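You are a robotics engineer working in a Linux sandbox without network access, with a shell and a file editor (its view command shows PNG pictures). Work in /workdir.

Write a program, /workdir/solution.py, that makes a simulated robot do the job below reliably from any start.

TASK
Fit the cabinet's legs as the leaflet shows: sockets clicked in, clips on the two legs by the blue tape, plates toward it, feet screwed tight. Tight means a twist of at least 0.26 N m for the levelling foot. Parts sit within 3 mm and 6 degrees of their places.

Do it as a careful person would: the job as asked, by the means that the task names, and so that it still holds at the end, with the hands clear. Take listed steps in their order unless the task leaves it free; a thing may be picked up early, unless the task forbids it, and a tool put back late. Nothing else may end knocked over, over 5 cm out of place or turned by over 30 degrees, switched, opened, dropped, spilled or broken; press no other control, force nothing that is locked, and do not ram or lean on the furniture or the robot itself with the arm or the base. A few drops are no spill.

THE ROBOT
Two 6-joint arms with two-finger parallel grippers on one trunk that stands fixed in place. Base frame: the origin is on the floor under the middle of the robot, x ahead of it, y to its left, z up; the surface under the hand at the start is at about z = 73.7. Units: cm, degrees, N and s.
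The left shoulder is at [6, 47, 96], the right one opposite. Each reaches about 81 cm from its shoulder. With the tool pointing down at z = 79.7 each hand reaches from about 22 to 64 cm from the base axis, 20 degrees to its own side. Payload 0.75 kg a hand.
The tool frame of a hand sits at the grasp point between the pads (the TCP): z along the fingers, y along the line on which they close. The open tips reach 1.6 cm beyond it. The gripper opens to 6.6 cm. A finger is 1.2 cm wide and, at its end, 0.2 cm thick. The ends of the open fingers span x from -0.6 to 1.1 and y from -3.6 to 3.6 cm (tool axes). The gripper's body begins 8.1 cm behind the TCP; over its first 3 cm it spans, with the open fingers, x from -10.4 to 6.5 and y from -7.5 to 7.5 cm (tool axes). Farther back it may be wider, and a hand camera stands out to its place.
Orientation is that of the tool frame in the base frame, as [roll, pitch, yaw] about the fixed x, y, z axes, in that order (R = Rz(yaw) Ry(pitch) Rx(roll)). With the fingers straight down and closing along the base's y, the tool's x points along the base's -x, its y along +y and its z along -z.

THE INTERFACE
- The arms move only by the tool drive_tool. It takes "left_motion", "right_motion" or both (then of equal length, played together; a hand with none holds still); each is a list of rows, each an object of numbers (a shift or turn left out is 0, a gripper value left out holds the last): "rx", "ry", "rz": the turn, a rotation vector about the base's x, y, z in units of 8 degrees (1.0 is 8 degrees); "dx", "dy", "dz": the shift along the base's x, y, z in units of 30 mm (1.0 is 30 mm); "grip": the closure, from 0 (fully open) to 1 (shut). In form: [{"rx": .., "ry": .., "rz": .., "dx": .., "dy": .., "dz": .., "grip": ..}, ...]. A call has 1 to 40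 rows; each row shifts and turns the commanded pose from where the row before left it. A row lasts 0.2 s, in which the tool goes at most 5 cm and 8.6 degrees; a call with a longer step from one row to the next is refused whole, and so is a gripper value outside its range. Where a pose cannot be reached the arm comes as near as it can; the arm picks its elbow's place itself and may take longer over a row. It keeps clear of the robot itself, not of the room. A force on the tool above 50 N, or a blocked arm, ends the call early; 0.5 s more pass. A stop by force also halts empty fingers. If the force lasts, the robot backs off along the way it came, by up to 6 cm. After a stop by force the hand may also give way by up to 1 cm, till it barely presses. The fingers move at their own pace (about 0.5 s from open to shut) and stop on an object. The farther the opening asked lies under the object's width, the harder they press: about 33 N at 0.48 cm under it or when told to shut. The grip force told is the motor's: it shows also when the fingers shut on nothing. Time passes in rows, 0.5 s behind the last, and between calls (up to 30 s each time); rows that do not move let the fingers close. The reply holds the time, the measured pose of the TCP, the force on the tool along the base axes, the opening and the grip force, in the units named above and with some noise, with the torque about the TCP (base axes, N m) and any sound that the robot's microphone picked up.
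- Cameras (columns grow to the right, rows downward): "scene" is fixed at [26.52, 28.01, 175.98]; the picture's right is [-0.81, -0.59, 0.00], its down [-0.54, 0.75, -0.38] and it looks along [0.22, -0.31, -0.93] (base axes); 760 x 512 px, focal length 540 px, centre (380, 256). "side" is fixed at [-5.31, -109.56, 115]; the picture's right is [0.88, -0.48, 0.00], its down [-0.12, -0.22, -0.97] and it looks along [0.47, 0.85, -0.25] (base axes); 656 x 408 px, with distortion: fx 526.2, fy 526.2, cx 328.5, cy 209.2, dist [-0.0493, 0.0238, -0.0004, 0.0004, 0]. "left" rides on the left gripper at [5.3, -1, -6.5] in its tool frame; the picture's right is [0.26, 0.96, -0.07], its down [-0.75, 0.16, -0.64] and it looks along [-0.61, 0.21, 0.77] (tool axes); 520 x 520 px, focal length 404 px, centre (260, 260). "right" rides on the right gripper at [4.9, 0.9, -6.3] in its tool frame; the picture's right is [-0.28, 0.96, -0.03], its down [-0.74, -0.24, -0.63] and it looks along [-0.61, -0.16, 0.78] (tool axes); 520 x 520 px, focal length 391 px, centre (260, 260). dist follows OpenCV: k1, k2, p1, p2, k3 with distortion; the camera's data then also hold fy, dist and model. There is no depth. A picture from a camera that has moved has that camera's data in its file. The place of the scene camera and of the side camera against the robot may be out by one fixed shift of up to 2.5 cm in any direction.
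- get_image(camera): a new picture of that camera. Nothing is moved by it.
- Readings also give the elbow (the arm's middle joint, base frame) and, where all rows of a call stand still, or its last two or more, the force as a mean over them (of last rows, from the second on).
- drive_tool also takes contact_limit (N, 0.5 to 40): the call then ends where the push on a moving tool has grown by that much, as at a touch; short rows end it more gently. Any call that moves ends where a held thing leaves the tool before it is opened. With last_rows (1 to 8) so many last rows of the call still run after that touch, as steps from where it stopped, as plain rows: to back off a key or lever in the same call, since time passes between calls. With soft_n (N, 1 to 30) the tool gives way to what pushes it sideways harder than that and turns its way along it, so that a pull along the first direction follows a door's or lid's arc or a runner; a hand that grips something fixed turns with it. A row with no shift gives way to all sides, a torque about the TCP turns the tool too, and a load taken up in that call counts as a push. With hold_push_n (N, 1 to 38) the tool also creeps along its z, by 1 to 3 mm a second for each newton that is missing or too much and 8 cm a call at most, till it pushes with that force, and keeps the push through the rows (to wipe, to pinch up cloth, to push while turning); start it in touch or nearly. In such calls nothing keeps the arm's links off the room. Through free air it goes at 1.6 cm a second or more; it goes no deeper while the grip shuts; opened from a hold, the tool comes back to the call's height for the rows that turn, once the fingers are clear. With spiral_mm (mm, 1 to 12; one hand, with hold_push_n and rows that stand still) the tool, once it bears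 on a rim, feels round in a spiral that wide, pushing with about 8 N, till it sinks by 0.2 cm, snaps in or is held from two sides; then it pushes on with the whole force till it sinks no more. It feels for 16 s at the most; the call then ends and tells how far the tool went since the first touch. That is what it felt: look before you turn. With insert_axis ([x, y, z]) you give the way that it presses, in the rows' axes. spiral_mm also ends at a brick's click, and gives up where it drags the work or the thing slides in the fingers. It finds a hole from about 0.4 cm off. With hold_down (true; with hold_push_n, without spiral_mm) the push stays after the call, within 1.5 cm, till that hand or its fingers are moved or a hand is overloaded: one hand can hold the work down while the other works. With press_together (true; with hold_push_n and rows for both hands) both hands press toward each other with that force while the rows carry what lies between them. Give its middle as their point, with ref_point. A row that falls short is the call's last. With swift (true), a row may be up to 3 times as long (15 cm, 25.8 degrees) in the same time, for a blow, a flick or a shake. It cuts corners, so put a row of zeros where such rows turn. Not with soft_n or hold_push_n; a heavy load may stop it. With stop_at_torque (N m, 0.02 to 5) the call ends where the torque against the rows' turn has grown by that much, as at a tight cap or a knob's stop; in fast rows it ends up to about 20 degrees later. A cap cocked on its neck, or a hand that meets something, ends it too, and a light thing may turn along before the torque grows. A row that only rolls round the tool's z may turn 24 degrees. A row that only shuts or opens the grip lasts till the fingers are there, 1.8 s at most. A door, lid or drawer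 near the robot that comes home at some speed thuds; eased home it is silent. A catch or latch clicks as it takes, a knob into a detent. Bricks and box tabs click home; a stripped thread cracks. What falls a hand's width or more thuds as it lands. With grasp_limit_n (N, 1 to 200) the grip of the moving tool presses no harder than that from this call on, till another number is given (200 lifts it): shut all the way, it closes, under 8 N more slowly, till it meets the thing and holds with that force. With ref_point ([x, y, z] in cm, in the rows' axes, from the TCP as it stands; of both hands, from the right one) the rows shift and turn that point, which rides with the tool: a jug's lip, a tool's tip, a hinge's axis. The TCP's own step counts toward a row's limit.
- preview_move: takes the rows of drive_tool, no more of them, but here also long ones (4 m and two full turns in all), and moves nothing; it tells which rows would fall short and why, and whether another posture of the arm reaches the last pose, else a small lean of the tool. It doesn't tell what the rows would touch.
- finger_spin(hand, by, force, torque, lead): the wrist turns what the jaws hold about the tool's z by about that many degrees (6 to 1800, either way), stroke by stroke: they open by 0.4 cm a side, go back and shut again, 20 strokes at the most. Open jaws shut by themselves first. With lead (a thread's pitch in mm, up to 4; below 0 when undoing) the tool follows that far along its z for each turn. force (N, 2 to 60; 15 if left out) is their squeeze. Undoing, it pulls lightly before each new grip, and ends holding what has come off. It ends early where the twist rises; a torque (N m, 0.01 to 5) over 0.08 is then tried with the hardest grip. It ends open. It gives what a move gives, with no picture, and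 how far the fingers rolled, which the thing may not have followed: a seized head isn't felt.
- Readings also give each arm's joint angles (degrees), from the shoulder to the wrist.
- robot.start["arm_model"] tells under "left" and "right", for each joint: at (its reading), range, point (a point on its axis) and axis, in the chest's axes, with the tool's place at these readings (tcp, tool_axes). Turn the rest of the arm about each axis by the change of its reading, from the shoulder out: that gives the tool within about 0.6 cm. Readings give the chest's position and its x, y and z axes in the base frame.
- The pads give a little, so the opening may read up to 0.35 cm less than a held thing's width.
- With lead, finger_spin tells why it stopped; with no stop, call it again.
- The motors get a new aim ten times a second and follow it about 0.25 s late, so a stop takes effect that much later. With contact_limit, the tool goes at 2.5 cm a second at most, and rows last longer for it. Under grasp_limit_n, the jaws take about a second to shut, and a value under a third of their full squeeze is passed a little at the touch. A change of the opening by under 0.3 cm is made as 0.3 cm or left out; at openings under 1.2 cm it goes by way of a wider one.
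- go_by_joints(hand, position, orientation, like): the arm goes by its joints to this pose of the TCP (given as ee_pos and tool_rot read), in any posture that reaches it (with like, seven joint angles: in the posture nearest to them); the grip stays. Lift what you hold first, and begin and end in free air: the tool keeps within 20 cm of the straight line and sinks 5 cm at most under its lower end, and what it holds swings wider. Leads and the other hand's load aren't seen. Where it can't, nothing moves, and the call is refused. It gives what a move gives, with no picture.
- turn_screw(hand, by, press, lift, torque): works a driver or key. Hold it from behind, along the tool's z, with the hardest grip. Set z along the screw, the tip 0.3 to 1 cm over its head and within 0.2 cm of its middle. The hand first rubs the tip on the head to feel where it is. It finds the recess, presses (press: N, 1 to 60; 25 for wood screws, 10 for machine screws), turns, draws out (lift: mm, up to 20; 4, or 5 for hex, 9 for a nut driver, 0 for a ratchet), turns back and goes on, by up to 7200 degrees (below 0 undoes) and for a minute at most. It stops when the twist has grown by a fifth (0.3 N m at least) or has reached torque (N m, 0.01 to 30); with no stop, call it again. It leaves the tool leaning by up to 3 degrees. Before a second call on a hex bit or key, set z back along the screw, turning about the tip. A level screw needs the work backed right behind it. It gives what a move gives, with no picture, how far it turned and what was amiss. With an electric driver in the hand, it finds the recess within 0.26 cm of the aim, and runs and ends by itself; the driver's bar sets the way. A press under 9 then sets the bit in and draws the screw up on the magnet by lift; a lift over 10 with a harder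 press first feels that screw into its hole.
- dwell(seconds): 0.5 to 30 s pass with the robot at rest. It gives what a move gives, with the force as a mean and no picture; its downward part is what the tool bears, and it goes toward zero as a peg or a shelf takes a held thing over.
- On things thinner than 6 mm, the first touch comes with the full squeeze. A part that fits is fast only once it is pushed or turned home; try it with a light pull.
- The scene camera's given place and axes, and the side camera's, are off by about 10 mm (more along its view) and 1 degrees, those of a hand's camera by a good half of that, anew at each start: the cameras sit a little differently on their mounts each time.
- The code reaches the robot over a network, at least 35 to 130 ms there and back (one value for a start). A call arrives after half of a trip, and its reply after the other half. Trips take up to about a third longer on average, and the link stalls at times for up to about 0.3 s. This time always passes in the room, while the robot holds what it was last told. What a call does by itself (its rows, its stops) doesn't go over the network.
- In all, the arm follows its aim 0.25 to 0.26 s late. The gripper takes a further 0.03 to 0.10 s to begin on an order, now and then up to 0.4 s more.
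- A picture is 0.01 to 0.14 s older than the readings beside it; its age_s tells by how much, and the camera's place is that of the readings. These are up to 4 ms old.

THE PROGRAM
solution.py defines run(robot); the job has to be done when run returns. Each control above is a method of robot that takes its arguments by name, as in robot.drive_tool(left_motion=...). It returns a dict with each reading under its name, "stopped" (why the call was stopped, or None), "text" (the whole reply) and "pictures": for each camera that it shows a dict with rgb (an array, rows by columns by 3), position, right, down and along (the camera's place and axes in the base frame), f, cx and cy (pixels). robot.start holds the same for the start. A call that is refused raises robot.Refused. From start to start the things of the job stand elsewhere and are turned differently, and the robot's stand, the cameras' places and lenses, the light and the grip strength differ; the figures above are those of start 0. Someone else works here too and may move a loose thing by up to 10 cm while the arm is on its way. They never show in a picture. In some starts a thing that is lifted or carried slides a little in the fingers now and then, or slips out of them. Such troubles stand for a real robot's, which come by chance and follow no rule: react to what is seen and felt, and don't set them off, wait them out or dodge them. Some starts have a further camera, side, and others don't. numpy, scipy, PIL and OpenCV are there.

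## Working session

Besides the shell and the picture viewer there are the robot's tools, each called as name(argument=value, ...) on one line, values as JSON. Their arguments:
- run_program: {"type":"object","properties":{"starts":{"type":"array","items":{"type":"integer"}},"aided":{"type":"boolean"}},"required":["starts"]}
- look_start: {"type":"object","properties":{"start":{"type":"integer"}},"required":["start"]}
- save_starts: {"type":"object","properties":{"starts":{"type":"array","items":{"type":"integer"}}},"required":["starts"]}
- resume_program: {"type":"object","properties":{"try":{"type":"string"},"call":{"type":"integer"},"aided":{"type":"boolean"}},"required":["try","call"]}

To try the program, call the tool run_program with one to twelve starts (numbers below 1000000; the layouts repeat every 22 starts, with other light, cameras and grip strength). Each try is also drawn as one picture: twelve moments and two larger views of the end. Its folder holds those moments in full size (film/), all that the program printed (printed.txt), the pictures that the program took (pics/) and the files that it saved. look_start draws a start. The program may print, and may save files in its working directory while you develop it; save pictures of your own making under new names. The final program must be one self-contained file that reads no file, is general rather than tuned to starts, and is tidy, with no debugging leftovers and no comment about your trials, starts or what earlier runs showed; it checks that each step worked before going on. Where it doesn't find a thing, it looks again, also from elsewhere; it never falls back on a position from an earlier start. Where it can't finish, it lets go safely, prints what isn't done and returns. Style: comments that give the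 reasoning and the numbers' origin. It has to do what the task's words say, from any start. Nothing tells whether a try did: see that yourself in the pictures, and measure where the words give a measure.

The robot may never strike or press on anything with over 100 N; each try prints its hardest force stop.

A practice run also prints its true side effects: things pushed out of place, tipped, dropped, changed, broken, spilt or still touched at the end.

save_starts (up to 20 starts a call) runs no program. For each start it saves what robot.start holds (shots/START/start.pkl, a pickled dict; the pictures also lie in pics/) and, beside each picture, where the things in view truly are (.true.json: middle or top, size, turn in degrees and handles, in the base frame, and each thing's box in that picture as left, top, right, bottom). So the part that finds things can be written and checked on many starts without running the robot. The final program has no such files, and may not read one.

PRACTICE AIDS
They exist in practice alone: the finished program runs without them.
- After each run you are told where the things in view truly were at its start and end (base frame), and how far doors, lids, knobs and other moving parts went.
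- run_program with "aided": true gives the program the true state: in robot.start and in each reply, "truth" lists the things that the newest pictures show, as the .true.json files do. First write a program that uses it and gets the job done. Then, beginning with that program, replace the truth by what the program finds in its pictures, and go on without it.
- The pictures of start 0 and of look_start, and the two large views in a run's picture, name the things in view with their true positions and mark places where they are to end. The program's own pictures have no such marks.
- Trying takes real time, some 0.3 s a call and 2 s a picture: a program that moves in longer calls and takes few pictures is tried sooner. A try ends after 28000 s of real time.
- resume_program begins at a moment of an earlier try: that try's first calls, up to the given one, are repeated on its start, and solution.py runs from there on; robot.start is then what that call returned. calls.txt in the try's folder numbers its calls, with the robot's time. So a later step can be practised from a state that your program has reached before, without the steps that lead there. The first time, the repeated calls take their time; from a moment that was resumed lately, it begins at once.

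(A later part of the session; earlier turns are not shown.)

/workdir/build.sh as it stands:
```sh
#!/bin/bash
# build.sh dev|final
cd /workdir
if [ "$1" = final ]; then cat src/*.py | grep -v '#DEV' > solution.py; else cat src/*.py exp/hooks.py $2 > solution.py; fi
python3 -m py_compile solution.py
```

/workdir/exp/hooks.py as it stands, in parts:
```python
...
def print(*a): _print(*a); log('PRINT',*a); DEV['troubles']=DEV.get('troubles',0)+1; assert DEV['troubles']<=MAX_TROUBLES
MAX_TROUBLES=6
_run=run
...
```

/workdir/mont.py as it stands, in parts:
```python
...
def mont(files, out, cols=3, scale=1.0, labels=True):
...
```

```bash
cd /workdir && sed -i 's/^MAX_TROUBLES=6/MAX_TROUBLES=2/' exp/hooks.py && ./build.sh dev && cat tools.py mont.py mp.py | head -80
```

```text
import json,glob,pickle,numpy as np,cv2
from mont import mont
np.set_printoptions(precision=2,suppress=True,linewidth=170)
def truth(s):
    T={}
    for f in glob.glob(f'shots/{s}/pics/*.true.json'):
        for t in json.load(open(f))['things']:
            T[(t['name'],tuple(t.get('centre',t.get('top'))))]=t
    by={}
    for (n,c),t in T.items(): by.setdefault(n,[]).append(t)
    return by
def start(s): return pickle.load(open(f'shots/{s}/start.pkl','rb'))
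def proj(p,P):
    d=np.asarray(P,float)-np.array(p['position']); z=d@np.array(p['along'])
    return np.stack([p['cx']+p['f']*(d@np.array(p['right']))/z,p['cy']+p['f']*(d@np.array(p['down']))/z],-1)
def loadpic(f):
    p=json.load(open(f.replace('.png','.json'))); p['rgb']=cv2.imread(f)[:,:,::-1].copy(); return p
import sys, cv2, numpy as np
def mont(files, out, cols=3, scale=1.0, labels=True):
    ims=[]
    for f in files:
        im=cv2.imread(f) if isinstance(f,str) else f
        im=cv2.resize(im,None,fx=scale,fy=scale,interpolation=cv2.INTER_AREA if scale<1 else cv2.INTER_CUBIC)
        if labels and isinstance(f,str): cv2.putText(im,'/'.join(f.split('/')[-3:]),(3,14),0,0.45,(0,0,255),1)
        ims.append(im)
    h=max(i.shape[0] for i in ims); w=max(i.shape[1] for i in ims)
    rows=(len(ims)+cols-1)//cols
    M=np.zeros((rows*h,cols*w,3),np.uint8)
    for k,i in enumerate(ims): M[(k//cols)*h:(k//cols)*h+i.shape[0],(k%cols)*w:(k%cols)*w+i.shape[1]]=i
    cv2.imwrite(out,M)
if __name__=='__main__':
    mont(sys.argv[4:],sys.argv[1],int(sys.argv[2]),float(sys.argv[3]))
import sys,pickle,cv2
from mont import mont
ims=[]
for f in sys.argv[3:]:
    im=pickle.load(open(f,'rb'))['rgb'][:,:,::-1].copy(); cv2.putText(im,f.split('/')[-1],(3,20),0,.7,(0,0,255),2); ims.append(im)
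mont(ims,'v/a.png',int(sys.argv[1]),float(sys.argv[2]))
```

run_program(starts=[0,3], aided=true)

```text
start 0: the program crashed; ended at 862 s after 542 calls; force stops 0; side effects: lg leg3 is still touched; lg floor hangs over the edge; picture: runs/014_start0/film.png
truly, at the start (base frame, cm): cabinet floor panel middle [55.0, 3.6, 74.5], turned -70.0 degrees; cabinet leg middle [34.9, -31.0, 78.4], turned 90.0 degrees; kick board clip middle [44.6, 37.3, 74.5], turned -89.0 degrees; cabinet leg middle [42.6, -31.3, 78.4], turned 88.0 degrees; kick board clip middle [46.3, 27.2, 74.5], turned -111.0 degrees; cabinet leg middle [50.3, -31.5, 78.4], turned 88.0 degrees; cabinet leg middle [58.0, -31.8, 78.4], turned 88.0 degrees; leg socket middle [60.4, 39.2, 76.1], turned -77.0 degrees; levelling foot middle [34.6, -38.6, 75.6], turned -67.0 degrees; leg socket middle [62.3, 31.1, 76.1], turned -77.0 degrees; levelling foot middle [42.3, -38.9, 75.6], turned -47.0 degrees; leg socket middle [68.5, 41.1, 76.1], turned -77.0 degrees; levelling foot middle [50.0, -39.1, 75.6], turned -81.0 degrees; leg socket middle [70.4, 33.0, 76.1], turned -77.0 degrees; levelling foot middle [57.7, -39.4, 75.6], turned 53.0 degrees; leg block middle [46.3, -35.3, 74.7], turned -92.0 degrees
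truly, at the end (base frame, cm): cabinet floor panel middle [40.6, 2.6, 74.5], turned -98.0 degrees; cabinet leg middle [47.1, -11.0, 80.5], turned 80.0 degrees; kick board clip middle [44.6, 37.3, 74.5], turned -89.0 degrees; cabinet leg middle [30.6, -8.6, 80.5], turned 84.0 degrees; kick board clip middle [46.3, 27.2, 74.5], turned -111.0 degrees; cabinet leg middle [50.2, -31.5, 78.4], turned 88.0 degrees; cabinet leg middle [50.6, 13.8, 83.7], turned 127.0 degrees; leg socket middle [50.6, 13.8, 76.1], turned -98.0 degrees; levelling foot middle [34.6, -38.6, 75.6], turned -67.0 degrees; leg socket middle [34.1, 16.2, 76.1], turned -98.0 degrees; levelling foot middle [42.3, -38.9, 75.6], turned -47.0 degrees; leg socket middle [47.1, -11.0, 76.1], turned -98.0 degrees; levelling foot middle [50.0, -39.1, 75.6], turned -81.0 degrees; leg socket middle [30.6, -8.6, 76.1], turned -98.0 degrees; levelling foot middle [57.7, -39.4, 75.6], turned 53.0 degrees; socket block middle [65.7, 36.1, 74.5], turned -77.0 degrees
front right leg: the leg doesn't go in
front right leg: the leg doesn't go in
back left leg: the leg doesn't go in
Traceback (most recent call last):
  File "solution.py", line 1667, in attempt
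    action(*arguments)
    ~~~~~~^^^^^^^^^^^^
  File "solution.py", line 1629, in fit
    touch = self.enter(arm, corner)
  File "solution.py", line 1403, in enter
    raise Trouble(f"the {arm.load.kind} doesn't go in")
<run_path>.Trouble: the leg doesn't go in

During handling of the above exception, another exception occurred:

Traceback (most recent call last):
  File "solution.py", line 1761, in run
    try: _run(robot)
         ~~~~^^^^^^^
  File "solution.py", line 1701, in run
    job.work()
    ~~~~~~~~^^
  File "solution.py", line 1684, in work
    self.attempt(f"{corner} {kind}", self.fit, kind, corner)
    ~~~~~~~~~~~~^^^^^^^^^^^^^^^^^^^^^^^^^^^^^^^^^^^^^^^^^^^^
  File "solution.py", line 1670, in attempt
    print(f"{what}: {trouble}")
    ~~~~~^^^^^^^^^^^^^^^^^^^^^^
  File "solution.py", line 1757, in print
    def print(*a): _print(*a); log('PRINT',*a); DEV['troubles']=DEV.get('troubles',0)+1; assert DEV['troubles']<=MAX_TROUBLES
                                                                                                ^^^^^^^^^^^^^^^^^^^^^^^^^^^^^
AssertionError

start 3: the program crashed; ended at 1024 s after 669 calls; force stops 0; side effects: lg clip1 is still touched; picture: runs/014_start3/film.png
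truly, at the start (base frame, cm): cabinet floor panel middle [53.7, 11.2, 75.7], turned -83.0 degrees; cabinet leg middle [42.7, -16.8, 79.5], turned 74.0 degrees; kick board clip middle [42.5, 54.6, 75.7], turned -74.0 degrees; cabinet leg middle [50.0, -19.0, 79.5], turned -18.0 degrees; kick board clip middle [42.2, 38.9, 75.7], turned -156.0 degrees; cabinet leg middle [57.4, -21.1, 79.5], turned -111.0 degrees; cabinet leg middle [64.8, -23.2, 79.5], turned -110.0 degrees; leg socket middle [55.1, 47.7, 77.2], turned -66.0 degrees; levelling foot middle [40.6, -24.1, 76.8], turned -145.0 degrees; leg socket middle [58.4, 40.1, 77.2], turned -66.0 degrees; levelling foot middle [47.9, -26.2, 76.8], turned -30.0 degrees; leg socket middle [62.7, 51.0, 77.2], turned -66.0 degrees; levelling foot middle [55.3, -28.4, 76.8], turned -93.0 degrees; leg socket middle [66.0, 43.4, 77.2], turned -66.0 degrees; levelling foot middle [62.6, -30.5, 76.8], turned -152.0 degrees; leg block middle [52.6, -23.8, 75.9], turned -106.0 degrees
truly, at the end (base frame, cm): cabinet floor panel middle [43.2, 7.7, 75.7], turned -104.0 degrees; cabinet leg middle [48.3, -6.4, 81.6], turned 76.0 degrees; kick board clip middle [42.5, 54.6, 75.7], turned -74.0 degrees; cabinet leg middle [32.2, -2.4, 81.7], turned -14.0 degrees; kick board clip middle [37.6, 22.1, 81.6], turned -106.0 degrees; cabinet leg middle [38.0, 22.0, 81.7], turned -104.0 degrees; cabinet leg middle [54.3, 17.8, 81.6], turned -14.0 degrees; leg socket middle [48.3, -6.4, 77.2], turned -104.0 degrees; levelling foot middle [40.8, -24.1, 76.8], turned -146.0 degrees; leg socket middle [38.2, 21.9, 77.2], turned -104.0 degrees; levelling foot middle [48.1, -26.3, 76.8], turned -30.0 degrees; leg socket middle [54.3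, 17.8, 77.2], turned -104.0 degrees; levelling foot middle [55.5, -28.5, 76.8], turned -94.0 degrees; leg socket middle [32.2, -2.4, 77.3], turned -104.0 degrees; levelling foot middle [62.8, -30.7, 76.8], turned -153.0 degrees; socket block middle [60.4, 45.6, 75.7], turned -67.0 degrees
back left leg: the leg doesn't go in
front left leg: the leg doesn't go in
front left clip: the clip doesn't go home
Traceback (most recent call last):
  File "solution.py", line 1667, in attempt
    action(*arguments)
    ~~~~~~^^^^^^^^^^^^
  File "solution.py", line 1635, in fit
    raise Trouble(f"the {kind} doesn't go home")
<run_path>.Trouble: the clip doesn't go home

During handling of the above exception, another exception occurred:

Traceback (most recent call last):
  File "solution.py", line 1761, in run
    try: _run(robot)
         ~~~~^^^^^^^
  File "solution.py", line 1701, in run
    job.work()
    ~~~~~~~~^^
  File "solution.py", line 1684, in work
    self.attempt(f"{corner} {kind}", self.fit, kind, corner)
    ~~~~~~~~~~~~^^^^^^^^^^^^^^^^^^^^^^^^^^^^^^^^^^^^^^^^^^^^
  File "solution.py", line 1670, in attempt
    print(f"{what}: {trouble}")
    ~~~~~^^^^^^^^^^^^^^^^^^^^^^
  File "solution.py", line 1757, in print
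    def print(*a): _print(*a); log('PRINT',*a); DEV['troubles']=DEV.get('troubles',0)+1; assert DEV['troubles']<=MAX_TROUBLES
                                                                                                ^^^^^^^^^^^^^^^^^^^^^^^^^^^^^
AssertionError
```

```bash
cd /workdir && wc runs/014_start*/log.txt && head -120 runs/014_start0/log.txt | cut -c1-230
```

```text
  243  5854 29675 runs/014_start0/log.txt
  282  6604 33422 runs/014_start3/log.txt
  525 12458 63097 total
   2 #0 c2 == calibrating 0
  11 #2 c7 cal left (2, 0, 0, 0, 42) sup 1.00/280 [-0.99 4.17 0.16 1.92 0.25 3.89]
  13 #3 c9 cal left (8, -2, 0, 0, 30) sup 1.00/187 [0.50 0.03 -0.11 0.13 0.07 1.25]
  16 #4 c11 cal left (9, 0, 60, 0, 28) sup 1.00/118 [0.10 -1.01 -0.14 -0.18 0.23 0.08]
  19 #5 c13 cal left (9, -4, 130, 0, 26) sup 1.00/82 [-0.19 0.03 -0.04 0.21 0.04 -0.03]
  26 #6 c15 cal left (9, 0, -60, 0, 28) sup 1.00/186 [0.04 -0.04 0.02 0.04 -0.06 -0.03]
  29 #7 c17 cal left (9, -4, -130, 0, 26) sup 1.00/74 [0.03 -0.05 -0.03 0.48 0.22 -0.14]
  34 #8 c19 cal left (10, -6, 0, -12, 24) sup 1.00/178 [-0.05 0.01 0.02 0.01 0.08 0.05]
  37 #9 c21 cal left (0, 0, 0, 30, 34) sup 1.00/168 [0.07 0.05 0.02 0.13 0.02 0.01]
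  40 #10 c23 cal left (9, 4, 35, 25, 28) sup 1.00/89 [-0.02 -0.05 -0.01 -0.14 0.04 -0.03]
  43 #11 c25 cal left (9, 4, -35, 25, 28) sup 1.00/202 [0.02 0.01 -0.03 0.03 0.01 -0.04]
  50 #12 c28 cal right (2, 0, 0, 0, 42) sup 1.00/205 [2.03 0.79 -0.66 -0.31 -2.58 -0.45]
  52 #13 c30 cal right (8, -2, 0, 0, 30) sup 1.00/190 [-0.18 0.06 0.10 -0.09 0.09 -0.06]
  56 #14 c32 cal right (9, 0, 60, 0, 28) sup 0.91/286 [-0.06 -0.07 0.30 -0.09 0.43 0.04]
  59 #15 c34 cal right (9, -4, 130, 0, 26) sup 1.00/64 [-0.29 -0.30 0.14 2.47 -1.82 0.36]
  66 #16 c36 cal right (9, 0, -60, 0, 28) sup 1.00/99 [0.10 -0.20 0.12 0.31 0.38 0.02]
  70 #17 c38 cal right (9, -4, -130, 0, 26) sup 1.00/63 [-0.08 -0.13 0.12 0.32 0.34 0.02]
  74 #18 c40 cal right (10, -6, 0, -12, 24) sup 1.00/198 [-0.08 -0.00 -0.03 0.03 -0.02 0.03]
  77 #19 c42 cal right (0, 0, 0, 30, 34) sup 1.00/188 [-0.14 0.02 0.06 0.07 0.11 0.12]
  80 #20 c44 cal right (9, 4, 35, 25, 28) sup 0.83/126 [0.85 -1.37 2.05 -3.10 0.72 0.88]
  83 #21 c46 cal right (9, 4, -35, 25, 28) sup 1.00/130 [0.00 0.08 0.10 0.10 0.22 0.16]
  83 #21 c46 calibrated [-0.53 -0.20 -0.23 1.20 0.72 -3.77 -0.57 0.32 -0.01 0.14 -0.51 0.07 0.06 0.10 0.04 -0.01 0.40 0.34 -0.07 0.01 -0.33 1.65 -1.55 -0.88 -0.03 0.15 -0.08 0.53 0.45 0.28 -0.10 -0.11 -0.02 -0.20 -0.02 -0.04 55.29
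  83 #21 c46 == looking round 0
  87 #22 c48   block socket block 0.93 1.00
  87 #22 c48   block leg block 0.88 1.00
  87 #22 c48 survey 31.41 -4.40 panel[55.29 3.96 75.33] y-69 t0.0 (err[0.29 0.36 -0.01] y1 T0) socket block[65.41 36.57 75.33] y104 t0.0 leg block[46.99 -34.98 75.69] y89 t0.0 (err[0.69 0.32 -0.03] y1 T0) socket[62.41 31.54 75.33]
  87 #22 c48 == front left socket 0
  94 #23 c50   look [-0.05 0.05 0.02] socket[62.36 31.58 75.35] y104 t0.2 (err[0.06 0.48 -0.05] y1 T0)
  94 #23 c50   grasp l[62.12 31.62 82.29] az -30 ln 4 sl 2.1 Fz 2 Tz 0.13 gap 6.60 off[-0.19 0.01 4.45] goal az -30 ln 4
 108 #24 c61   load sup 0.97/133 [0.12 0.01 0.00 0.06 -0.55 -0.12] socket[43.12 12.83 84.40] y111 t0.5 (err[0.21 0.33 0.00] y1 T0)
 108 #24 c61   panel sup 1.00/120 [0.01 -0.02 0.03 -0.06 0.02 -0.02]
 112 #24 c64   touch l[43.10 12.77 78.96] az -23 ln 4 sl 9.9 Fz 2 Tz -0.04 gap 3.78 off[0.07 0.06 -0.09] goal az -23 ln 4
 113 #24 c65   circle 0.00 l[43.04 12.77 78.83] az -23 ln 4 sl 10.0 Fz -1 Tz -0.03 gap 3.78 off[0.01 0.06 -0.21] goal az -23 ln 4
 117 #24 c66   circle 0.08 l[43.04 12.70 78.76] az -23 ln 4 sl 9.9 Fz -1 Tz -0.02 gap 3.78 off[0.01 -0.01 -0.28] goal az -23 ln 4
 121 #24 c69   press 6 l[43.04 12.70 78.53] az -23 ln 4 sl 9.9 Fz 5 Tz 0.04 gap 3.78 off[0.01 -0.01 0.60] goal az -23 ln 4 
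 122 #24 c70   press 12 l[43.06 12.71 78.42] az -23 ln 4 sl 9.9 Fz 12 Tz 0.09 gap 3.78 off[0.03 0.00 0.49] goal az -23 ln 4 
 123 #24 c71   press 18 l[43.06 12.68 78.33] az -23 ln 3 sl 9.8 Fz 18 Tz -0.04 gap 3.78 off[0.03 -0.03 0.40] goal az -23 ln 4 
 124 #24 c72   press 24 l[43.05 12.69 78.30] az -23 ln 4 sl 9.9 Fz 21 Tz 0.13 gap 3.78 off[0.02 -0.02 0.37] goal az -23 ln 4 
 125 #24 c73   press 30 l[43.01 12.80 77.87] az -23 ln 4 sl 10.0 Fz 22 Tz -0.01 gap 3.78 off[-0.02 0.09 -0.05] goal az -23 ln 4 heard: snap
 129 #25 c77   panel sup 1.00/145 [-0.05 -0.01 0.02 0.07 0.00 0.04]
 129 #25 c77   seat sup 1.00/161 [-0.03 0.02 -0.00 0.05 -0.09 -0.08] socket[42.98 12.79 75.33] y-69 t0.2 (err[0.18 0.30 -0.07] y1 T0)
 129 #25 c77 == front right socket 0
 131 #26 c79   look [0.05 0.10 0.00] socket[70.58 33.65 75.33] y105 t0.4 (err[-0.02 0.55 -0.07] y1 T0)
 131 #26 c79   grasp l[69.95 33.76 82.34] az -10 ln 28 sl 3.2 Fz 2 Tz 0.06 gap 6.57 off[-0.15 0.03 4.49] goal az -10 ln 28
 144 #27 c88   load sup 0.99/141 [0.02 0.01 0.03 -0.16 0.14 -0.09] socket[47.85 -3.56 80.24] y81 t0.7 (err[0.36 0.34 -0.07] y1 T1)
 144 #27 c88   panel sup 1.00/55 [-0.06 -0.03 -0.02 0.00 -0.10 -0.06]
 149 #27 c92   down l[48.11 -3.41 78.94] az -34 ln 29 sl 2.6 Fz 0 Tz -0.09 gap 3.75 off[0.20 0.08 -0.03] goal az -34 ln 28
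 161 #28 c98   look [0.09 -0.06 0.01] socket[48.49 -3.66 76.46] y81 t0.3 (err[0.39 0.34 -0.04] y1 T0)
 161 #28 c98   grasp r[48.24 -3.85 83.26] az 30 ln 12 sl 2.3 Fz 2 Tz 0.03 gap 6.60 off[-0.08 -0.09 4.27] goal az 30 ln 12
 172 #29 c107   load sup 1.00/135 [-0.03 -0.09 -0.01 -0.09 -0.00 0.36] socket[51.88 -10.69 84.45] y111 t0.2 (err[0.48 0.41 -0.05] y-0 T0)
 172 #29 c107   panel sup 1.00/128 [0.02 0.08 0.00 -0.02 -0.05 -0.01]
 181 #29 c116   touch r[51.68 -10.77 79.09] az 59 ln 12 sl 4.5 Fz 1 Tz 0.02 gap 3.75 off[0.01 0.10 0.10] goal az 59 ln 12
 182 #29 c117   circle 0.00 r[51.66 -10.86 78.77] az 59 ln 12 sl 4.6 Fz 5 Tz -0.06 gap 3.75 off[-0.01 0.01 -0.22] goal az 59 ln 12
 186 #29 c118   circle 0.08 r[51.63 -10.96 78.79] az 59 ln 12 sl 4.6 Fz -0 Tz 0.03 gap 3.75 off[-0.03 -0.09 -0.21] goal az 59 ln 12
 190 #29 c119   circle 0.16 r[51.60 -10.94 78.75] az 59 ln 11 sl 4.5 Fz 2 Tz 0.05 gap 3.75 off[-0.07 -0.08 -0.24] goal az 59 ln 12
 194 #29 c120   circle 0.24 r[51.56 -10.91 78.76] az 59 ln 11 sl 4.6 Fz 1 Tz 0.04 gap 3.75 off[-0.10 -0.04 -0.24] goal az 59 ln 12
 198 #29 c121   circle 0.32 r[51.56 -10.92 78.72] az 59 ln 12 sl 4.7 Fz 0 Tz 0.03 gap 3.75 off[-0.11 -0.06 -0.28] goal az 59 ln 12
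 201 #29 c123   press 6 r[51.60 -10.90 78.61] az 59 ln 12 sl 4.7 Fz 5 Tz -0.05 gap 3.75 off[-0.07 -0.03 0.73] goal az 59 ln 12 
 202 #29 c124   press 12 r[51.63 -10.91 78.48] az 59 ln 12 sl 4.6 Fz 11 Tz -0.07 gap 3.75 off[-0.04 -0.04 0.60] goal az 59 ln 12 
 203 #29 c125   press 18 r[51.62 -10.92 78.38] az 59 ln 12 sl 4.7 Fz 16 Tz -0.04 gap 3.75 off[-0.05 -0.06 0.50] goal az 59 ln 12 
 204 #29 c126   press 24 r[51.62 -10.94 78.29] az 59 ln 12 sl 4.7 Fz 22 Tz -0.05 gap 3.75 off[-0.04 -0.07 0.41] goal az 59 ln 12 
 205 #29 c127   press 30 r[51.61 -10.97 77.89] az 59 ln 12 sl 4.7 Fz 24 Tz 0.15 gap 3.75 off[-0.05 -0.11 0.01] goal az 59 ln 12 heard: snap
 210 #30 c131   panel sup 1.00/145 [0.04 -0.07 -0.01 0.08 -0.02 0.03]
 210 #30 c131   seat sup 1.00/144 [-0.01 0.00 0.04 0.27 0.04 -0.08] socket[51.83 -10.73 75.35] y-69 t0.4 (err[0.43 0.37 -0.06] y1 T0)
 210 #30 c131 == drawing the panel near 0
 213 #31 c133   block socket block 0.93 1.00
 213 #31 c133   block leg block 0.87 1.00
 213 #31 c133 survey 31.41 -4.40 panel[55.19 3.91 75.33] y-69 t0.0 (err[0.29 0.41 -0.01] y1 T0) socket block[65.52 36.53 75.34] y104 t0.0 leg block[46.99 -34.98 75.69] y89 t0.0 (err[0.69 0.32 -0.03] y1 T0) socket[68.59 41.63 75.34
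 213 #31 c133 slide [55.19 3.91 75.33 0.00 0.00 -69.25] [41.19 2.91 75.33 -0.00 -0.00 -96.25] 55.76
 221 #32 c135   panel sup 1.00/127 [0.02 -0.01 0.02 0.04 0.02 0.03]
 230 #33 c141   panel sup 1.00/135 [0.00 0.01 -0.01 0.06 -0.05 0.03]
 244 #33 c149   slid [-0.04 0.44 0.00 0.00 0.00 0.48] l[34.55 16.33 77.91] az -16 ln 1 sl 17.5 Fz -4 Tz 0.11 gap 3.69 r[31.96 -8.73 77.82] az 3 ln 4 sl 13.7 Fz -0 Tz 0.21 gap 3.72
 246 #33 c150   slid [-0.02 0.02 0.00 0.00 0.00 -0.08] l[34.26 16.42 77.91] az -17 ln 0 sl 17.7 Fz -4 Tz 0.09 gap 3.69 r[31.42 -8.62 77.84] az 3 ln 5 sl 14.0 Fz -1 Tz 0.24 gap 3.72
 257 #33 c158 == back left socket 0
 263 #34 c161   look [-0.05 0.08 0.02] socket[60.44 39.66 75.36] y104 t0.2 (err[-0.06 0.46 -0.04] y0 T0)
 263 #34 c161   grasp l[60.44 39.67 82.29] az -10 ln 0 sl 3.9 Fz 1 Tz 0.05 gap 6.60 off[0.00 0.01 4.48] goal az -10 ln 0
 276 #35 c172   load sup 0.95/127 [-0.05 0.00 0.02 0.04 -0.31 0.06] socket[51.07 14.43 84.48] y84 t0.7 (err[0.16 0.43 -0.02] y-0 T0)
 276 #35 c172   panel sup 1.00/47 [-0.06 -0.04 -0.01 -0.01 -0.00 0.03]
 284 #35 c180   touch l[50.69 14.74 78.61] az -30 ln 1 sl 3.8 Fz 2 Tz 0.03 gap 3.75 off[-0.06 0.11 -0.05] goal az -30 ln 1
 286 #35 c181   circle 0.00 l[50.76 14.67 78.55] az -30 ln 1 sl 3.7 Fz 4 Tz -0.09 gap 3.75 off[0.01 0.04 -0.11] goal az -30 ln 1
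 290 #35 c182   circle 0.08 l[50.72 14.68 78.40] az -30 ln 1 sl 3.8 Fz 2 Tz 0.01 gap 3.75 off[-0.03 0.05 -0.26] goal az -30 ln 1
 292 #35 c184   press 6 l[50.75 14.63 78.37] az -30 ln 1 sl 3.7 Fz 5 Tz 0.03 gap 3.75 off[-0.00 0.00 0.82] goal az -30 ln 1 
 293 #35 c185   press 12 l[50.74 14.65 78.28] az -30 ln 1 sl 3.8 Fz 8 Tz -0.05 gap 3.75 off[-0.01 0.02 0.74] goal az -30 ln 1 
 294 #35 c186   press 18 l[50.73 14.70 78.11] az -30 ln 1 sl 3.9 Fz 12 Tz -0.02 gap 3.75 off[-0.02 0.07 0.56] goal az -30 ln 1 
 295 #35 c187   press 24 l[50.74 14.72 78.00] az -30 ln 1 sl 3.9 Fz 22 Tz 0.03 gap 3.75 off[-0.01 0.09 0.45] goal az -30 ln 1 
 296 #35 c188   press 30 l[50.75 14.71 77.93] az -30 ln 1 sl 3.9 Fz 27 Tz 0.07 gap 3.75 off[-0.00 0.08 0.38] goal az -30 ln 1 
 297 #35 c189   press 36 l[50.74 14.72 77.50] az -30 ln 1 sl 3.8 Fz 30 Tz 0.03 gap 3.75 off[-0.01 0.09 -0.05] goal az -30 ln 1 heard: snap
 302 #36 c193   panel sup 1.00/38 [0.01 -0.01 -0.00 0.00 0.00 0.09]
 302 #36 c193   seat sup 0.96/154 [-0.03 0.01 -0.01 0.11 -0.05 0.04] socket[50.85 14.59 75.32] y-96 t0.1 (err[0.15 0.39 -0.08] y1 T0)
 302 #36 c193 == back right socket 0
 304 #37 c195   look [-0.06 0.07 -0.00] socket[68.53 41.70 75.33] y104 t0.3 (err[-0.07 0.60 -0.07] y0 T0)
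 304 #37 c195   grasp l[68.37 41.94 82.39] az 0 ln 16 sl 1.9 Fz 1 Tz -0.05 gap 6.60 off[0.11 0.24 4.51] goal az 0 ln 16
 318 #38 c204   load sup 0.94/138 [0.14 0.01 0.03 0.33 -0.11 0.28] socket[37.93 -1.02 80.10] y69 t0.6 (err[0.33 0.28 -0.00] y1 T1)
 318 #38 c204   panel sup 0.97/31 [-0.06 -0.00 -0.00 0.00 0.00 0.02]
 324 #38 c208   down l[37.79 -1.21 79.07] az -35 ln 16 sl 6.6 Fz 3 Tz -0.06 gap 3.72 off[0.07 0.01 -0.00] goal az -35 ln 16
 335 #39 c214   look [0.00 0.03 -0.03] socket[37.95 -1.30 76.41] y69 t0.2 (err[0.35 0.20 -0.09] y1 T0)
 335 #39 c214   grasp r[38.05 -1.67 83.36] az 40 ln 0 sl 3.1 Fz 3 Tz -0.11 gap 6.60 off[0.10 -0.37 4.50] goal az 40 ln 0
 346 #40 c223   load sup 0.99/127 [-0.02 -0.08 0.02 -0.13 -0.21 0.14] socket[47.98 -10.42 84.33] y84 t0.3 (err[0.48 0.39 -0.07] y-0 T1)
 346 #40 c223   panel sup 1.00/51 [-0.04 0.02 -0.02 -0.04 0.01 -0.11]
 354 #40 c230   touch r[48.04 -10.35 78.54] az 55 ln 1 sl 3.0 Fz 2 Tz 0.01 gap 3.72 off[0.00 -0.02 -0.16] goal az 55 ln 1
 355 #40 c231   circle 0.00 r[48.03 -10.37 78.52] az 55 ln 1 sl 3.1 Fz 1 Tz 0.01 gap 3.72 off[-0.01 -0.04 -0.18] goal az 55 ln 1
 359 #40 c232   circle 0.08 r[48.06 -10.36 78.47] az 55 ln 1 sl 3.0 Fz 2 Tz -0.03 gap 3.72 off[0.03 -0.03 -0.23] goal az 55 ln 1
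 363 #40 c233   circle 0.16 r[47.99 -10.39 78.40] az 55 ln 1 sl 3.1 Fz 2 Tz -0.08 gap 3.72 off[-0.05 -0.06 -0.30] goal az 55 ln 1
 366 #40 c235   press 6 r[48.03 -10.35 78.21] az 55 ln 1 sl 3.0 Fz 10 Tz -0.01 gap 3.72 off[-0.00 -0.02 0.63] goal az 55 ln 1 
 367 #40 c236   press 12 r[48.02 -10.37 78.20] az 55 ln 1 sl 3.1 Fz 10 Tz -0.04 gap 3.72 off[-0.01 -0.04 0.61] goal az 55 ln 1 
 368 #40 c237   press 18 r[48.01 -10.36 78.13] az 55 ln 1 sl 3.1 Fz 15 Tz -0.03 gap 3.72 off[-0.02 -0.03 0.55] goal az 55 ln 1 
 369 #40 c238   press 24 r[48.02 -10.39 78.08] az 55 ln 1 sl 3.1 Fz 21 Tz -0.08 gap 3.72 off[-0.01 -0.06 0.50] goal az 55 ln 1 
 370 #40 c239   press 30 r[48.00 -10.45 77.64] az 55 ln 1 sl 3.2 Fz 22 Tz -0.14 gap 3.72 off[-0.03 -0.12 0.05] goal az 55 ln 1 heard: snap
 374 #41 c243   panel sup 1.00/90 [0.05 -0.04 -0.04 -0.01 0.01 -0.17]
 374 #41 c243   seat sup 1.00/149 [-0.02 0.01 0.03 -0.13 -0.02 0.00] socket[48.06 -10.37 75.32] y-96 t0.1 (err[0.46 0.33 -0.08] y1 T0)
 374 #41 c243 == back right leg 0
 376 #42 c245   look [0.04 0.05 -0.04] leg[35.53 -30.81 75.65] y87 t0.6 (err[0.61 0.17 -0.10] y-3 T0)
 376 #42 c245   grasp r[35.44 -30.79 87.25] az 40 ln 12 sl 27.6 Fz -1 Tz -0.09 gap 6.60 off[0.02 0.11 5.86] goal az 40 ln 12
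 388 #43 c253   load sup 0.84/109 [-0.02 -0.10 0.06 0.46 0.22 5.11] leg[47.59 -10.07 84.62] y89 t1.0 (err[0.43 0.32 -0.03] y3 T1)
 388 #43 c253   panel sup 1.00/19 [0.05 -0.05 -0.00 -0.00 0.00 0.06]
 397 #43 c261   touch r[47.86 -10.45 85.28] az 31 ln 11 sl 6.6 Fz 1 Tz -0.01 gap 2.82 off[-0.08 -0.08 0.09] goal az 31 ln 12
 398 #43 c262   circle 0.00 r[47.90 -10.43 85.09] az 31 ln 11 sl 6.7 Fz 4 Tz -0.04 gap 2.82 off[-0.04 -0.07 -0.10] goal az 31 ln 12
 402 #43 c263   circle 0.08 r[47.82 -10.45 85.08] az 31 ln 12 sl 6.7 Fz 0 Tz 0.00 gap 2.82 off[-0.12 -0.09 -0.11] goal az 31 ln 12
 406 #43 c264   circle 0.16 r[47.94 -10.37 85.01] az 31 ln 11 sl 6.6 Fz 5 Tz 0.12 gap 2.82 off[-0.00 -0.01 -0.18] goal az 31 ln 12
 410 #43 c265   circle 0.24 r[47.89 -10.42 85.03] az 31 ln 12 sl 6.7 Fz 2 Tz 0.06 gap 2.82 off[-0.05 -0.06 -0.17] goal az 31 ln 12
```

View /workdir/runs/014_start0/film.png

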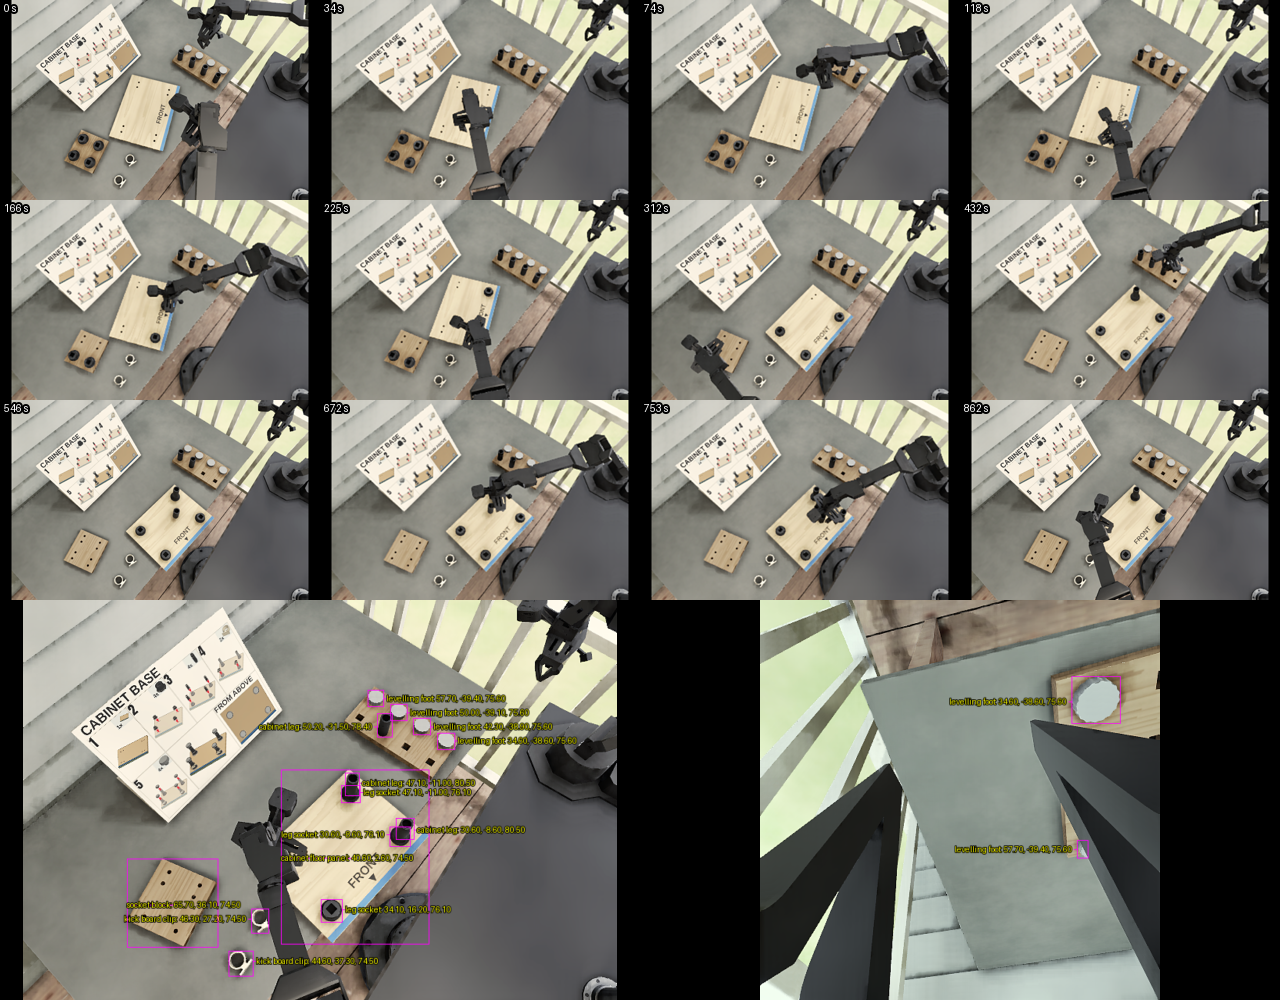

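```bash
cd /workdir && tail -n +121 runs/014_start0/log.txt | grep -v 'circle 0.\(00\|08\|16\|24\)' | grep -v 'block\|survey' | cut -c1-170
```

```text
 414 #43 c266   circle 0.32 r[47.65 -10.48 84.37] az 31 ln 10 sl 6.5 Fz -1 Tz 0.08 gap 2.82 off[-0.29 -0.12 -0.82] goal az 31 ln 12
 417 #43 c268   press 6 r[47.50 -10.62 83.54] az 31 ln 12 sl 7.4 Fz 2 Tz -0.08 gap 2.82 off[-0.44 -0.26 0.02] goal az 31 ln 12 
 418 #43 c269   press 12 r[47.50 -10.61 83.53] az 31 ln 12 sl 7.3 Fz 11 Tz -0.02 gap 2.82 off[-0.44 -0.25 0.02] goal az 31 ln 12 
 419 #43 c270   press 18 r[47.48 -10.63 83.53] az 31 ln 12 sl 7.4 Fz 11 Tz -0.10 gap 2.82 off[-0.46 -0.27 0.01] goal az 31 ln 12 
 423 #44 c274   panel sup 1.00/24 [0.17 -0.20 -0.01 -0.00 0.01 -1.19]
 423 #44 c274   seat sup 0.92/92 [-0.07 0.09 -0.03 0.59 0.48 -2.68] leg[47.61 -10.67 77.80] y-100 t0.8 (err[0.48 0.31 -0.05] y-0 T0)
 423 #44 c274 == front right leg 0
 426 #45 c276   look [0.03 0.13 -0.01] leg[43.25 -30.90 75.68] y83 t0.9 (err[0.62 0.27 -0.07] y-5 T0)
 426 #45 c276   grasp r[42.94 -30.98 87.53] az 50 ln 12 sl 20.8 Fz 4 Tz -0.07 gap 6.60 off[-0.19 0.06 6.11] goal az 50 ln 12
 438 #46 c285   load sup 0.85/111 [-0.03 -0.10 0.07 0.30 1.31 17.55] leg[30.92 -8.79 84.55] y100 t1.3 (err[0.46 0.26 -0.00] y13 T1)
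 438 #46 c285   panel sup 1.00/93 [-0.03 0.02 -0.08 0.00 0.03 -0.02]
 449 #46 c295   touch r[30.93 -8.21 85.35] az 32 ln 13 sl 16.0 Fz 2 Tz 0.02 gap 2.85 off[0.07 0.20 0.09] goal az 32 ln 12
 466 #46 c300   circle 0.32 r[30.97 -8.37 85.22] az 32 ln 12 sl 16.0 Fz 7 Tz 0.07 gap 2.85 off[0.11 0.04 -0.03] goal az 32 ln 12
 470 #47 c304   load sup 0.87/109 [-0.00 0.00 0.01 -0.16 0.70 -2.64] leg[30.85 -8.43 84.42] y80 t0.9 (err[0.38 0.19 -0.03] y10 T1)
 470 #47 c304   panel sup 1.00/67 [-0.02 -0.03 -0.05 -0.01 0.08 0.06]
 480 #47 c314   touch r[30.87 -8.49 85.21] az 34 ln 13 sl 16.5 Fz 1 Tz 0.08 gap 2.85 off[0.02 -0.08 -0.06] goal az 35 ln 13
 497 #47 c319   circle 0.32 r[30.90 -8.50 85.17] az 35 ln 13 sl 16.6 Fz 1 Tz 0.11 gap 2.85 off[0.05 -0.09 -0.09] goal az 35 ln 13
 501 #48 c323   load sup 0.93/109 [-0.01 0.00 0.00 -0.00 -0.05 -18.52] leg[31.02 -8.48 84.39] y64 t0.2 (err[0.41 0.11 -0.06] y-9 T0)
 501 #48 c323   panel sup 1.00/71 [0.03 0.02 -0.05 -0.02 0.09 -0.05]
 507 #48 c328   touch r[30.79 -8.50 85.24] az 53 ln 13 sl 16.9 Fz 2 Tz -0.09 gap 2.85 off[-0.06 -0.05 -0.02] goal az 53 ln 13
 524 #48 c333   circle 0.32 r[30.95 -8.39 85.17] az 53 ln 13 sl 16.7 Fz -0 Tz 0.04 gap 2.85 off[0.10 0.06 -0.09] goal az 53 ln 13
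 527 #48 c335 PRINT front right leg: the leg doesn't go in
 527 #48 c335 == front right leg 1
 533 #49 c340   load sup 0.95/110 [0.01 -0.00 -0.00 0.02 0.86 8.69] leg[41.35 -1.83 81.18] y91 t0.9 (err[0.38 0.31 -0.07] y0 T1)
 533 #49 c340   panel sup 1.00/17 [-0.00 -0.03 -0.00 -0.00 -0.00 0.03]
 537 #49 c343   down r[41.25 -1.76 82.85] az 59 ln 14 sl 6.3 Fz -0 Tz 0.03 gap 2.85 off[0.14 0.09 0.03] goal az 59 ln 14
 552 #51 c350   look [0.01 0.14 -0.06] leg[41.33 -1.78 76.94] y4 t0.3 (err[0.32 0.31 -0.11] y-3 T0)
 552 #51 c350   grasp r[41.27 -2.26 88.42] az 60 ln 12 sl 4.9 Fz 1 Tz -0.11 gap 6.60 off[-0.01 -0.38 5.74] goal az 60 ln 12
 567 #52 c363   load sup 0.89/107 [0.02 -0.10 0.04 0.38 0.35 -10.69] leg[31.13 -8.86 84.37] y-18 t0.9 (err[0.36 0.16 0.02] y-14 T1)
 567 #52 c363   panel sup 1.00/89 [-0.01 -0.03 -0.06 0.01 0.06 0.01]
 577 #52 c373   touch r[30.83 -8.58 85.26] az 60 ln 12 sl 16.5 Fz 2 Tz 0.03 gap 2.85 off[0.05 0.01 0.07] goal az 60 ln 12
 594 #52 c378   circle 0.32 r[30.77 -8.55 85.17] az 60 ln 12 sl 16.6 Fz 0 Tz -0.06 gap 2.85 off[-0.00 0.04 -0.02] goal az 60 ln 12
 598 #53 c382   load sup 0.88/107 [-0.01 0.00 0.01 -0.11 -0.05 9.06] leg[30.83 -8.61 84.61] y1 t0.1 (err[0.43 0.20 -0.04] y-5 T0)
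 598 #53 c382   panel sup 1.00/79 [-0.01 0.01 -0.04 -0.05 0.08 -0.06]
 606 #53 c390   touch r[30.78 -8.53 85.15] az 51 ln 12 sl 16.5 Fz 1 Tz -0.02 gap 2.85 off[-0.01 0.01 -0.05] goal az 51 ln 12
 623 #53 c395   circle 0.32 r[30.88 -8.46 85.04] az 51 ln 12 sl 16.3 Fz 4 Tz 0.04 gap 2.85 off[0.10 0.07 -0.15] goal az 51 ln 12
 627 #54 c399   load sup 0.87/108 [0.02 -0.00 -0.01 0.03 0.79 15.08] leg[30.93 -8.56 84.33] y7 t1.0 (err[0.36 0.18 -0.12] y10 T1)
 627 #54 c399   panel sup 1.00/88 [-0.00 -0.02 -0.08 -0.01 0.04 0.01]
 637 #54 c409   touch r[30.74 -8.48 85.18] az 36 ln 13 sl 16.4 Fz 2 Tz -0.01 gap 2.85 off[-0.00 0.02 0.01] goal az 36 ln 13
 654 #54 c414   circle 0.32 r[30.76 -8.58 85.10] az 36 ln 13 sl 16.6 Fz 3 Tz 0.07 gap 2.85 off[0.02 -0.08 -0.07] goal az 36 ln 13
 657 #54 c416 PRINT front right leg: the leg doesn't go in
 657 #54 c416 == front right leg 2
 662 #55 c421   load sup 0.98/109 [-0.01 0.00 0.00 -0.02 -0.05 -9.51] leg[44.96 -2.29 81.05] y-2 t0.3 (err[0.36 0.29 0.00] y1 T1)
 662 #55 c421   panel sup 1.00/19 [0.00 -0.01 -0.00 -0.00 0.00 -0.12]
 668 #55 c425   down r[44.60 -2.46 82.74] az 45 ln 13 sl 4.1 Fz 3 Tz -0.06 gap 2.85 off[-0.12 -0.05 -0.01] goal az 45 ln 13
 683 #57 c432   look [0.00 0.21 -0.06] leg[44.85 -2.19 76.94] y3 t0.7 (err[0.34 0.48 -0.10] y11 T0)
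 683 #57 c432   grasp r[44.82 -2.48 88.68] az 59 ln 12 sl 2.8 Fz -2 Tz -0.11 gap 6.60 off[0.04 -0.15 5.99] goal az 60 ln 12
 695 #58 c440   load sup 0.86/109 [-0.06 -0.07 0.08 -1.45 0.28 -12.46] leg[30.90 -8.78 84.49] y-20 t1.6 (err[0.46 0.18 0.04] y-1 T2)
 695 #58 c440   panel sup 1.00/86 [-0.03 -0.02 -0.03 -0.02 0.05 -0.04]
 704 #58 c450   touch r[30.97 -8.36 85.08] az 62 ln 12 sl 16.4 Fz 2 Tz -0.02 gap 2.82 off[0.10 0.14 0.11] goal az 62 ln 12
 722 #58 c457   press 6 r[30.93 -8.45 83.31] az 62 ln 12 sl 16.7 Fz 9 Tz -0.09 gap 2.82 off[0.06 0.05 0.02] goal az 62 ln 12 
 722 #58 c458   press 12 r[30.93 -8.45 83.31] az 62 ln 12 sl 16.7 Fz 12 Tz -0.10 gap 2.82 off[0.06 0.05 0.02] goal az 62 ln 12 
 723 #58 c459   press 18 r[30.96 -8.41 83.32] az 62 ln 12 sl 16.6 Fz 18 Tz -0.14 gap 2.82 off[0.09 0.09 0.02] goal az 62 ln 12 
 728 #59 c463   panel sup 1.00/80 [0.00 0.00 -0.05 -0.00 0.06 0.05]
 728 #59 c463   seat sup 0.97/94 [-0.12 0.05 -0.02 0.28 0.33 -0.61] leg[31.03 -8.39 77.75] y-98 t0.5 (err[0.41 0.20 -0.10] y-2 T0)
 728 #59 c463 == back left leg 0
 730 #60 c465   look [-0.07 -0.02 0.05] leg[58.56 -31.45 75.76] y102 t0.2 (err[0.66 0.36 0.01] y14 T0)
 730 #60 c465   grasp r[58.22 -31.17 87.34] az 20 ln 12 sl 7.5 Fz 2 Tz -0.06 gap 6.60 off[-0.26 0.29 5.84] goal az 20 ln 12
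 745 #61 c475   load sup 0.91/111 [0.02 -0.08 0.03 0.06 -0.13 -13.56] leg[37.97 -1.30 81.14] y129 t0.4 (err[0.36 0.29 -0.01] y1 T1)
 745 #61 c475   panel sup 1.00/16 [0.03 -0.09 -0.01 -0.00 -0.00 0.05]
 750 #61 c479   down r[37.49 -1.48 82.73] az 74 ln 12 sl 7.3 Fz 2 Tz -0.02 gap 2.85 off[0.05 -0.05 -0.01] goal az 74 ln 12
 762 #62 c485   look [0.11 -0.06 -0.07] leg[37.70 -1.51 76.94] y144 t0.2 (err[0.40 0.20 -0.11] y2 T0)
 762 #62 c485   grasp l[37.54 -1.36 88.60] az -60 ln 12 sl 4.3 Fz -1 Tz 0.11 gap 6.60 off[-0.11 0.05 5.91] goal az -60 ln 12
 772 #63 c492   load sup 0.79/107 [-0.06 0.00 0.06 0.22 0.32 34.18] leg[50.90 14.18 84.63] y-153 t0.1 (err[0.20 0.37 -0.02] y36 T0)
 772 #63 c492   panel sup 1.00/39 [-0.03 0.04 0.00 -0.00 -0.01 -0.08]
 784 #63 c502   touch l[50.64 14.21 85.19] az -65 ln 12 sl 6.5 Fz 2 Tz 0.06 gap 2.85 off[-0.16 -0.02 -0.03] goal az -65 ln 12
 801 #63 c507   circle 0.32 l[50.73 14.00 85.18] az -65 ln 12 sl 6.6 Fz 4 Tz 0.12 gap 2.85 off[-0.08 -0.23 -0.04] goal az -65 ln 12
 804 #64 c511   load sup 0.88/109 [0.03 0.00 -0.01 0.02 -0.03 -15.68] leg[50.68 13.99 84.43] y157 t0.4 (err[0.19 0.41 -0.02] y21 T0)
 804 #64 c511   panel sup 1.00/13 [0.00 0.04 0.00 0.00 -0.00 0.08]
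 810 #64 c516   touch l[50.73 14.31 85.21] az -49 ln 11 sl 6.9 Fz 1 Tz -0.09 gap 2.85 off[-0.07 0.06 -0.02] goal az -50 ln 12
 828 #64 c521   circle 0.32 l[50.85 14.23 85.14] az -49 ln 12 sl 7.0 Fz 5 Tz 0.12 gap 2.85 off[0.04 -0.01 -0.09] goal az -50 ln 12
 832 #65 c525   load sup 0.86/106 [0.00 0.00 -0.00 0.11 0.52 25.39] leg[50.82 14.20 84.57] y-162 t0.7 (err[0.14 0.38 -0.08] y-44 T1)
 832 #65 c525   panel sup 0.94/50 [0.04 -0.04 -0.00 -0.00 -0.01 -0.02]
 842 #65 c535   touch l[50.71 14.22 85.30] az -75 ln 12 sl 6.4 Fz 3 Tz 0.00 gap 2.85 off[-0.07 -0.01 0.07] goal az -75 ln 12
 859 #65 c540   circle 0.32 l[50.82 14.21 85.20] az -75 ln 12 sl 6.2 Fz 4 Tz 0.05 gap 2.85 off[0.04 -0.02 -0.03] goal az -75 ln 12
 862 #65 c542 PRINT back left leg: the leg doesn't go in
 862 #65 c542 real 1104.06 cpu 34.92
```

```bash
cd /workdir && cat > pv.py <<'EOF'
"""pv.py run n,n,n [cols] [scale] [crop x0,y0,x1,y1] [gamma] [nofit]"""
import sys,glob,pickle,cv2,numpy as np
from mont import mont
def loadp(run,n):
    d=pickle.load(open(glob.glob(f'runs/{run}*')[0]+'/p_%03d.pkl'%int(n),'rb')); d['rgb']=cv2.imdecode(d['rgb'],1); return d
if __name__=='__main__':
    a=sys.argv[1:]+[None]*6; ims=[]
    for n in a[1].split(','):
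        run=a[0]
        if ':' in n: run,n=n.split(':')
        d=loadp(run,n); k=float(a[3] or 1); im=d['rgb'][:,:,::-1]; im=(255*(im/255.)**float(a[5] or .8)).astype(np.uint8)
        im=cv2.resize(im,None,fx=k,fy=k,interpolation=cv2.INTER_CUBIC if k>=1 else cv2.INTER_AREA)
        if not a[6]:
          for px,nn,off,found,miss,_ in d['fits']:
            for p,ok,ms in zip(px,found,miss): cv2.circle(im,tuple(np.round(((p+.5)*k-.5)*16).astype(int).tolist()),14,(0,255,0) if ok and abs(ms)<1.3 else (0,160,255) if ok else (0,0,255),-1,cv2.LINE_AA,4)
        if a[4] and a[4]!='-':
            x0,y0,x1,y1=[int(int(v)*k) for v in a[4].split(',')]; im=im[y0:y1,x0:x1].copy()
        cv2.putText(im,str(n),(3,20),0,.7,(0,0,255),2); ims.append(im)
    mont(ims,'v/a.png',int(a[2] or 3),1)
EOF
python3 pv.py 014_start0 43,46,49,63,65,61 3 1 - .6
```

```text
(no output)
```

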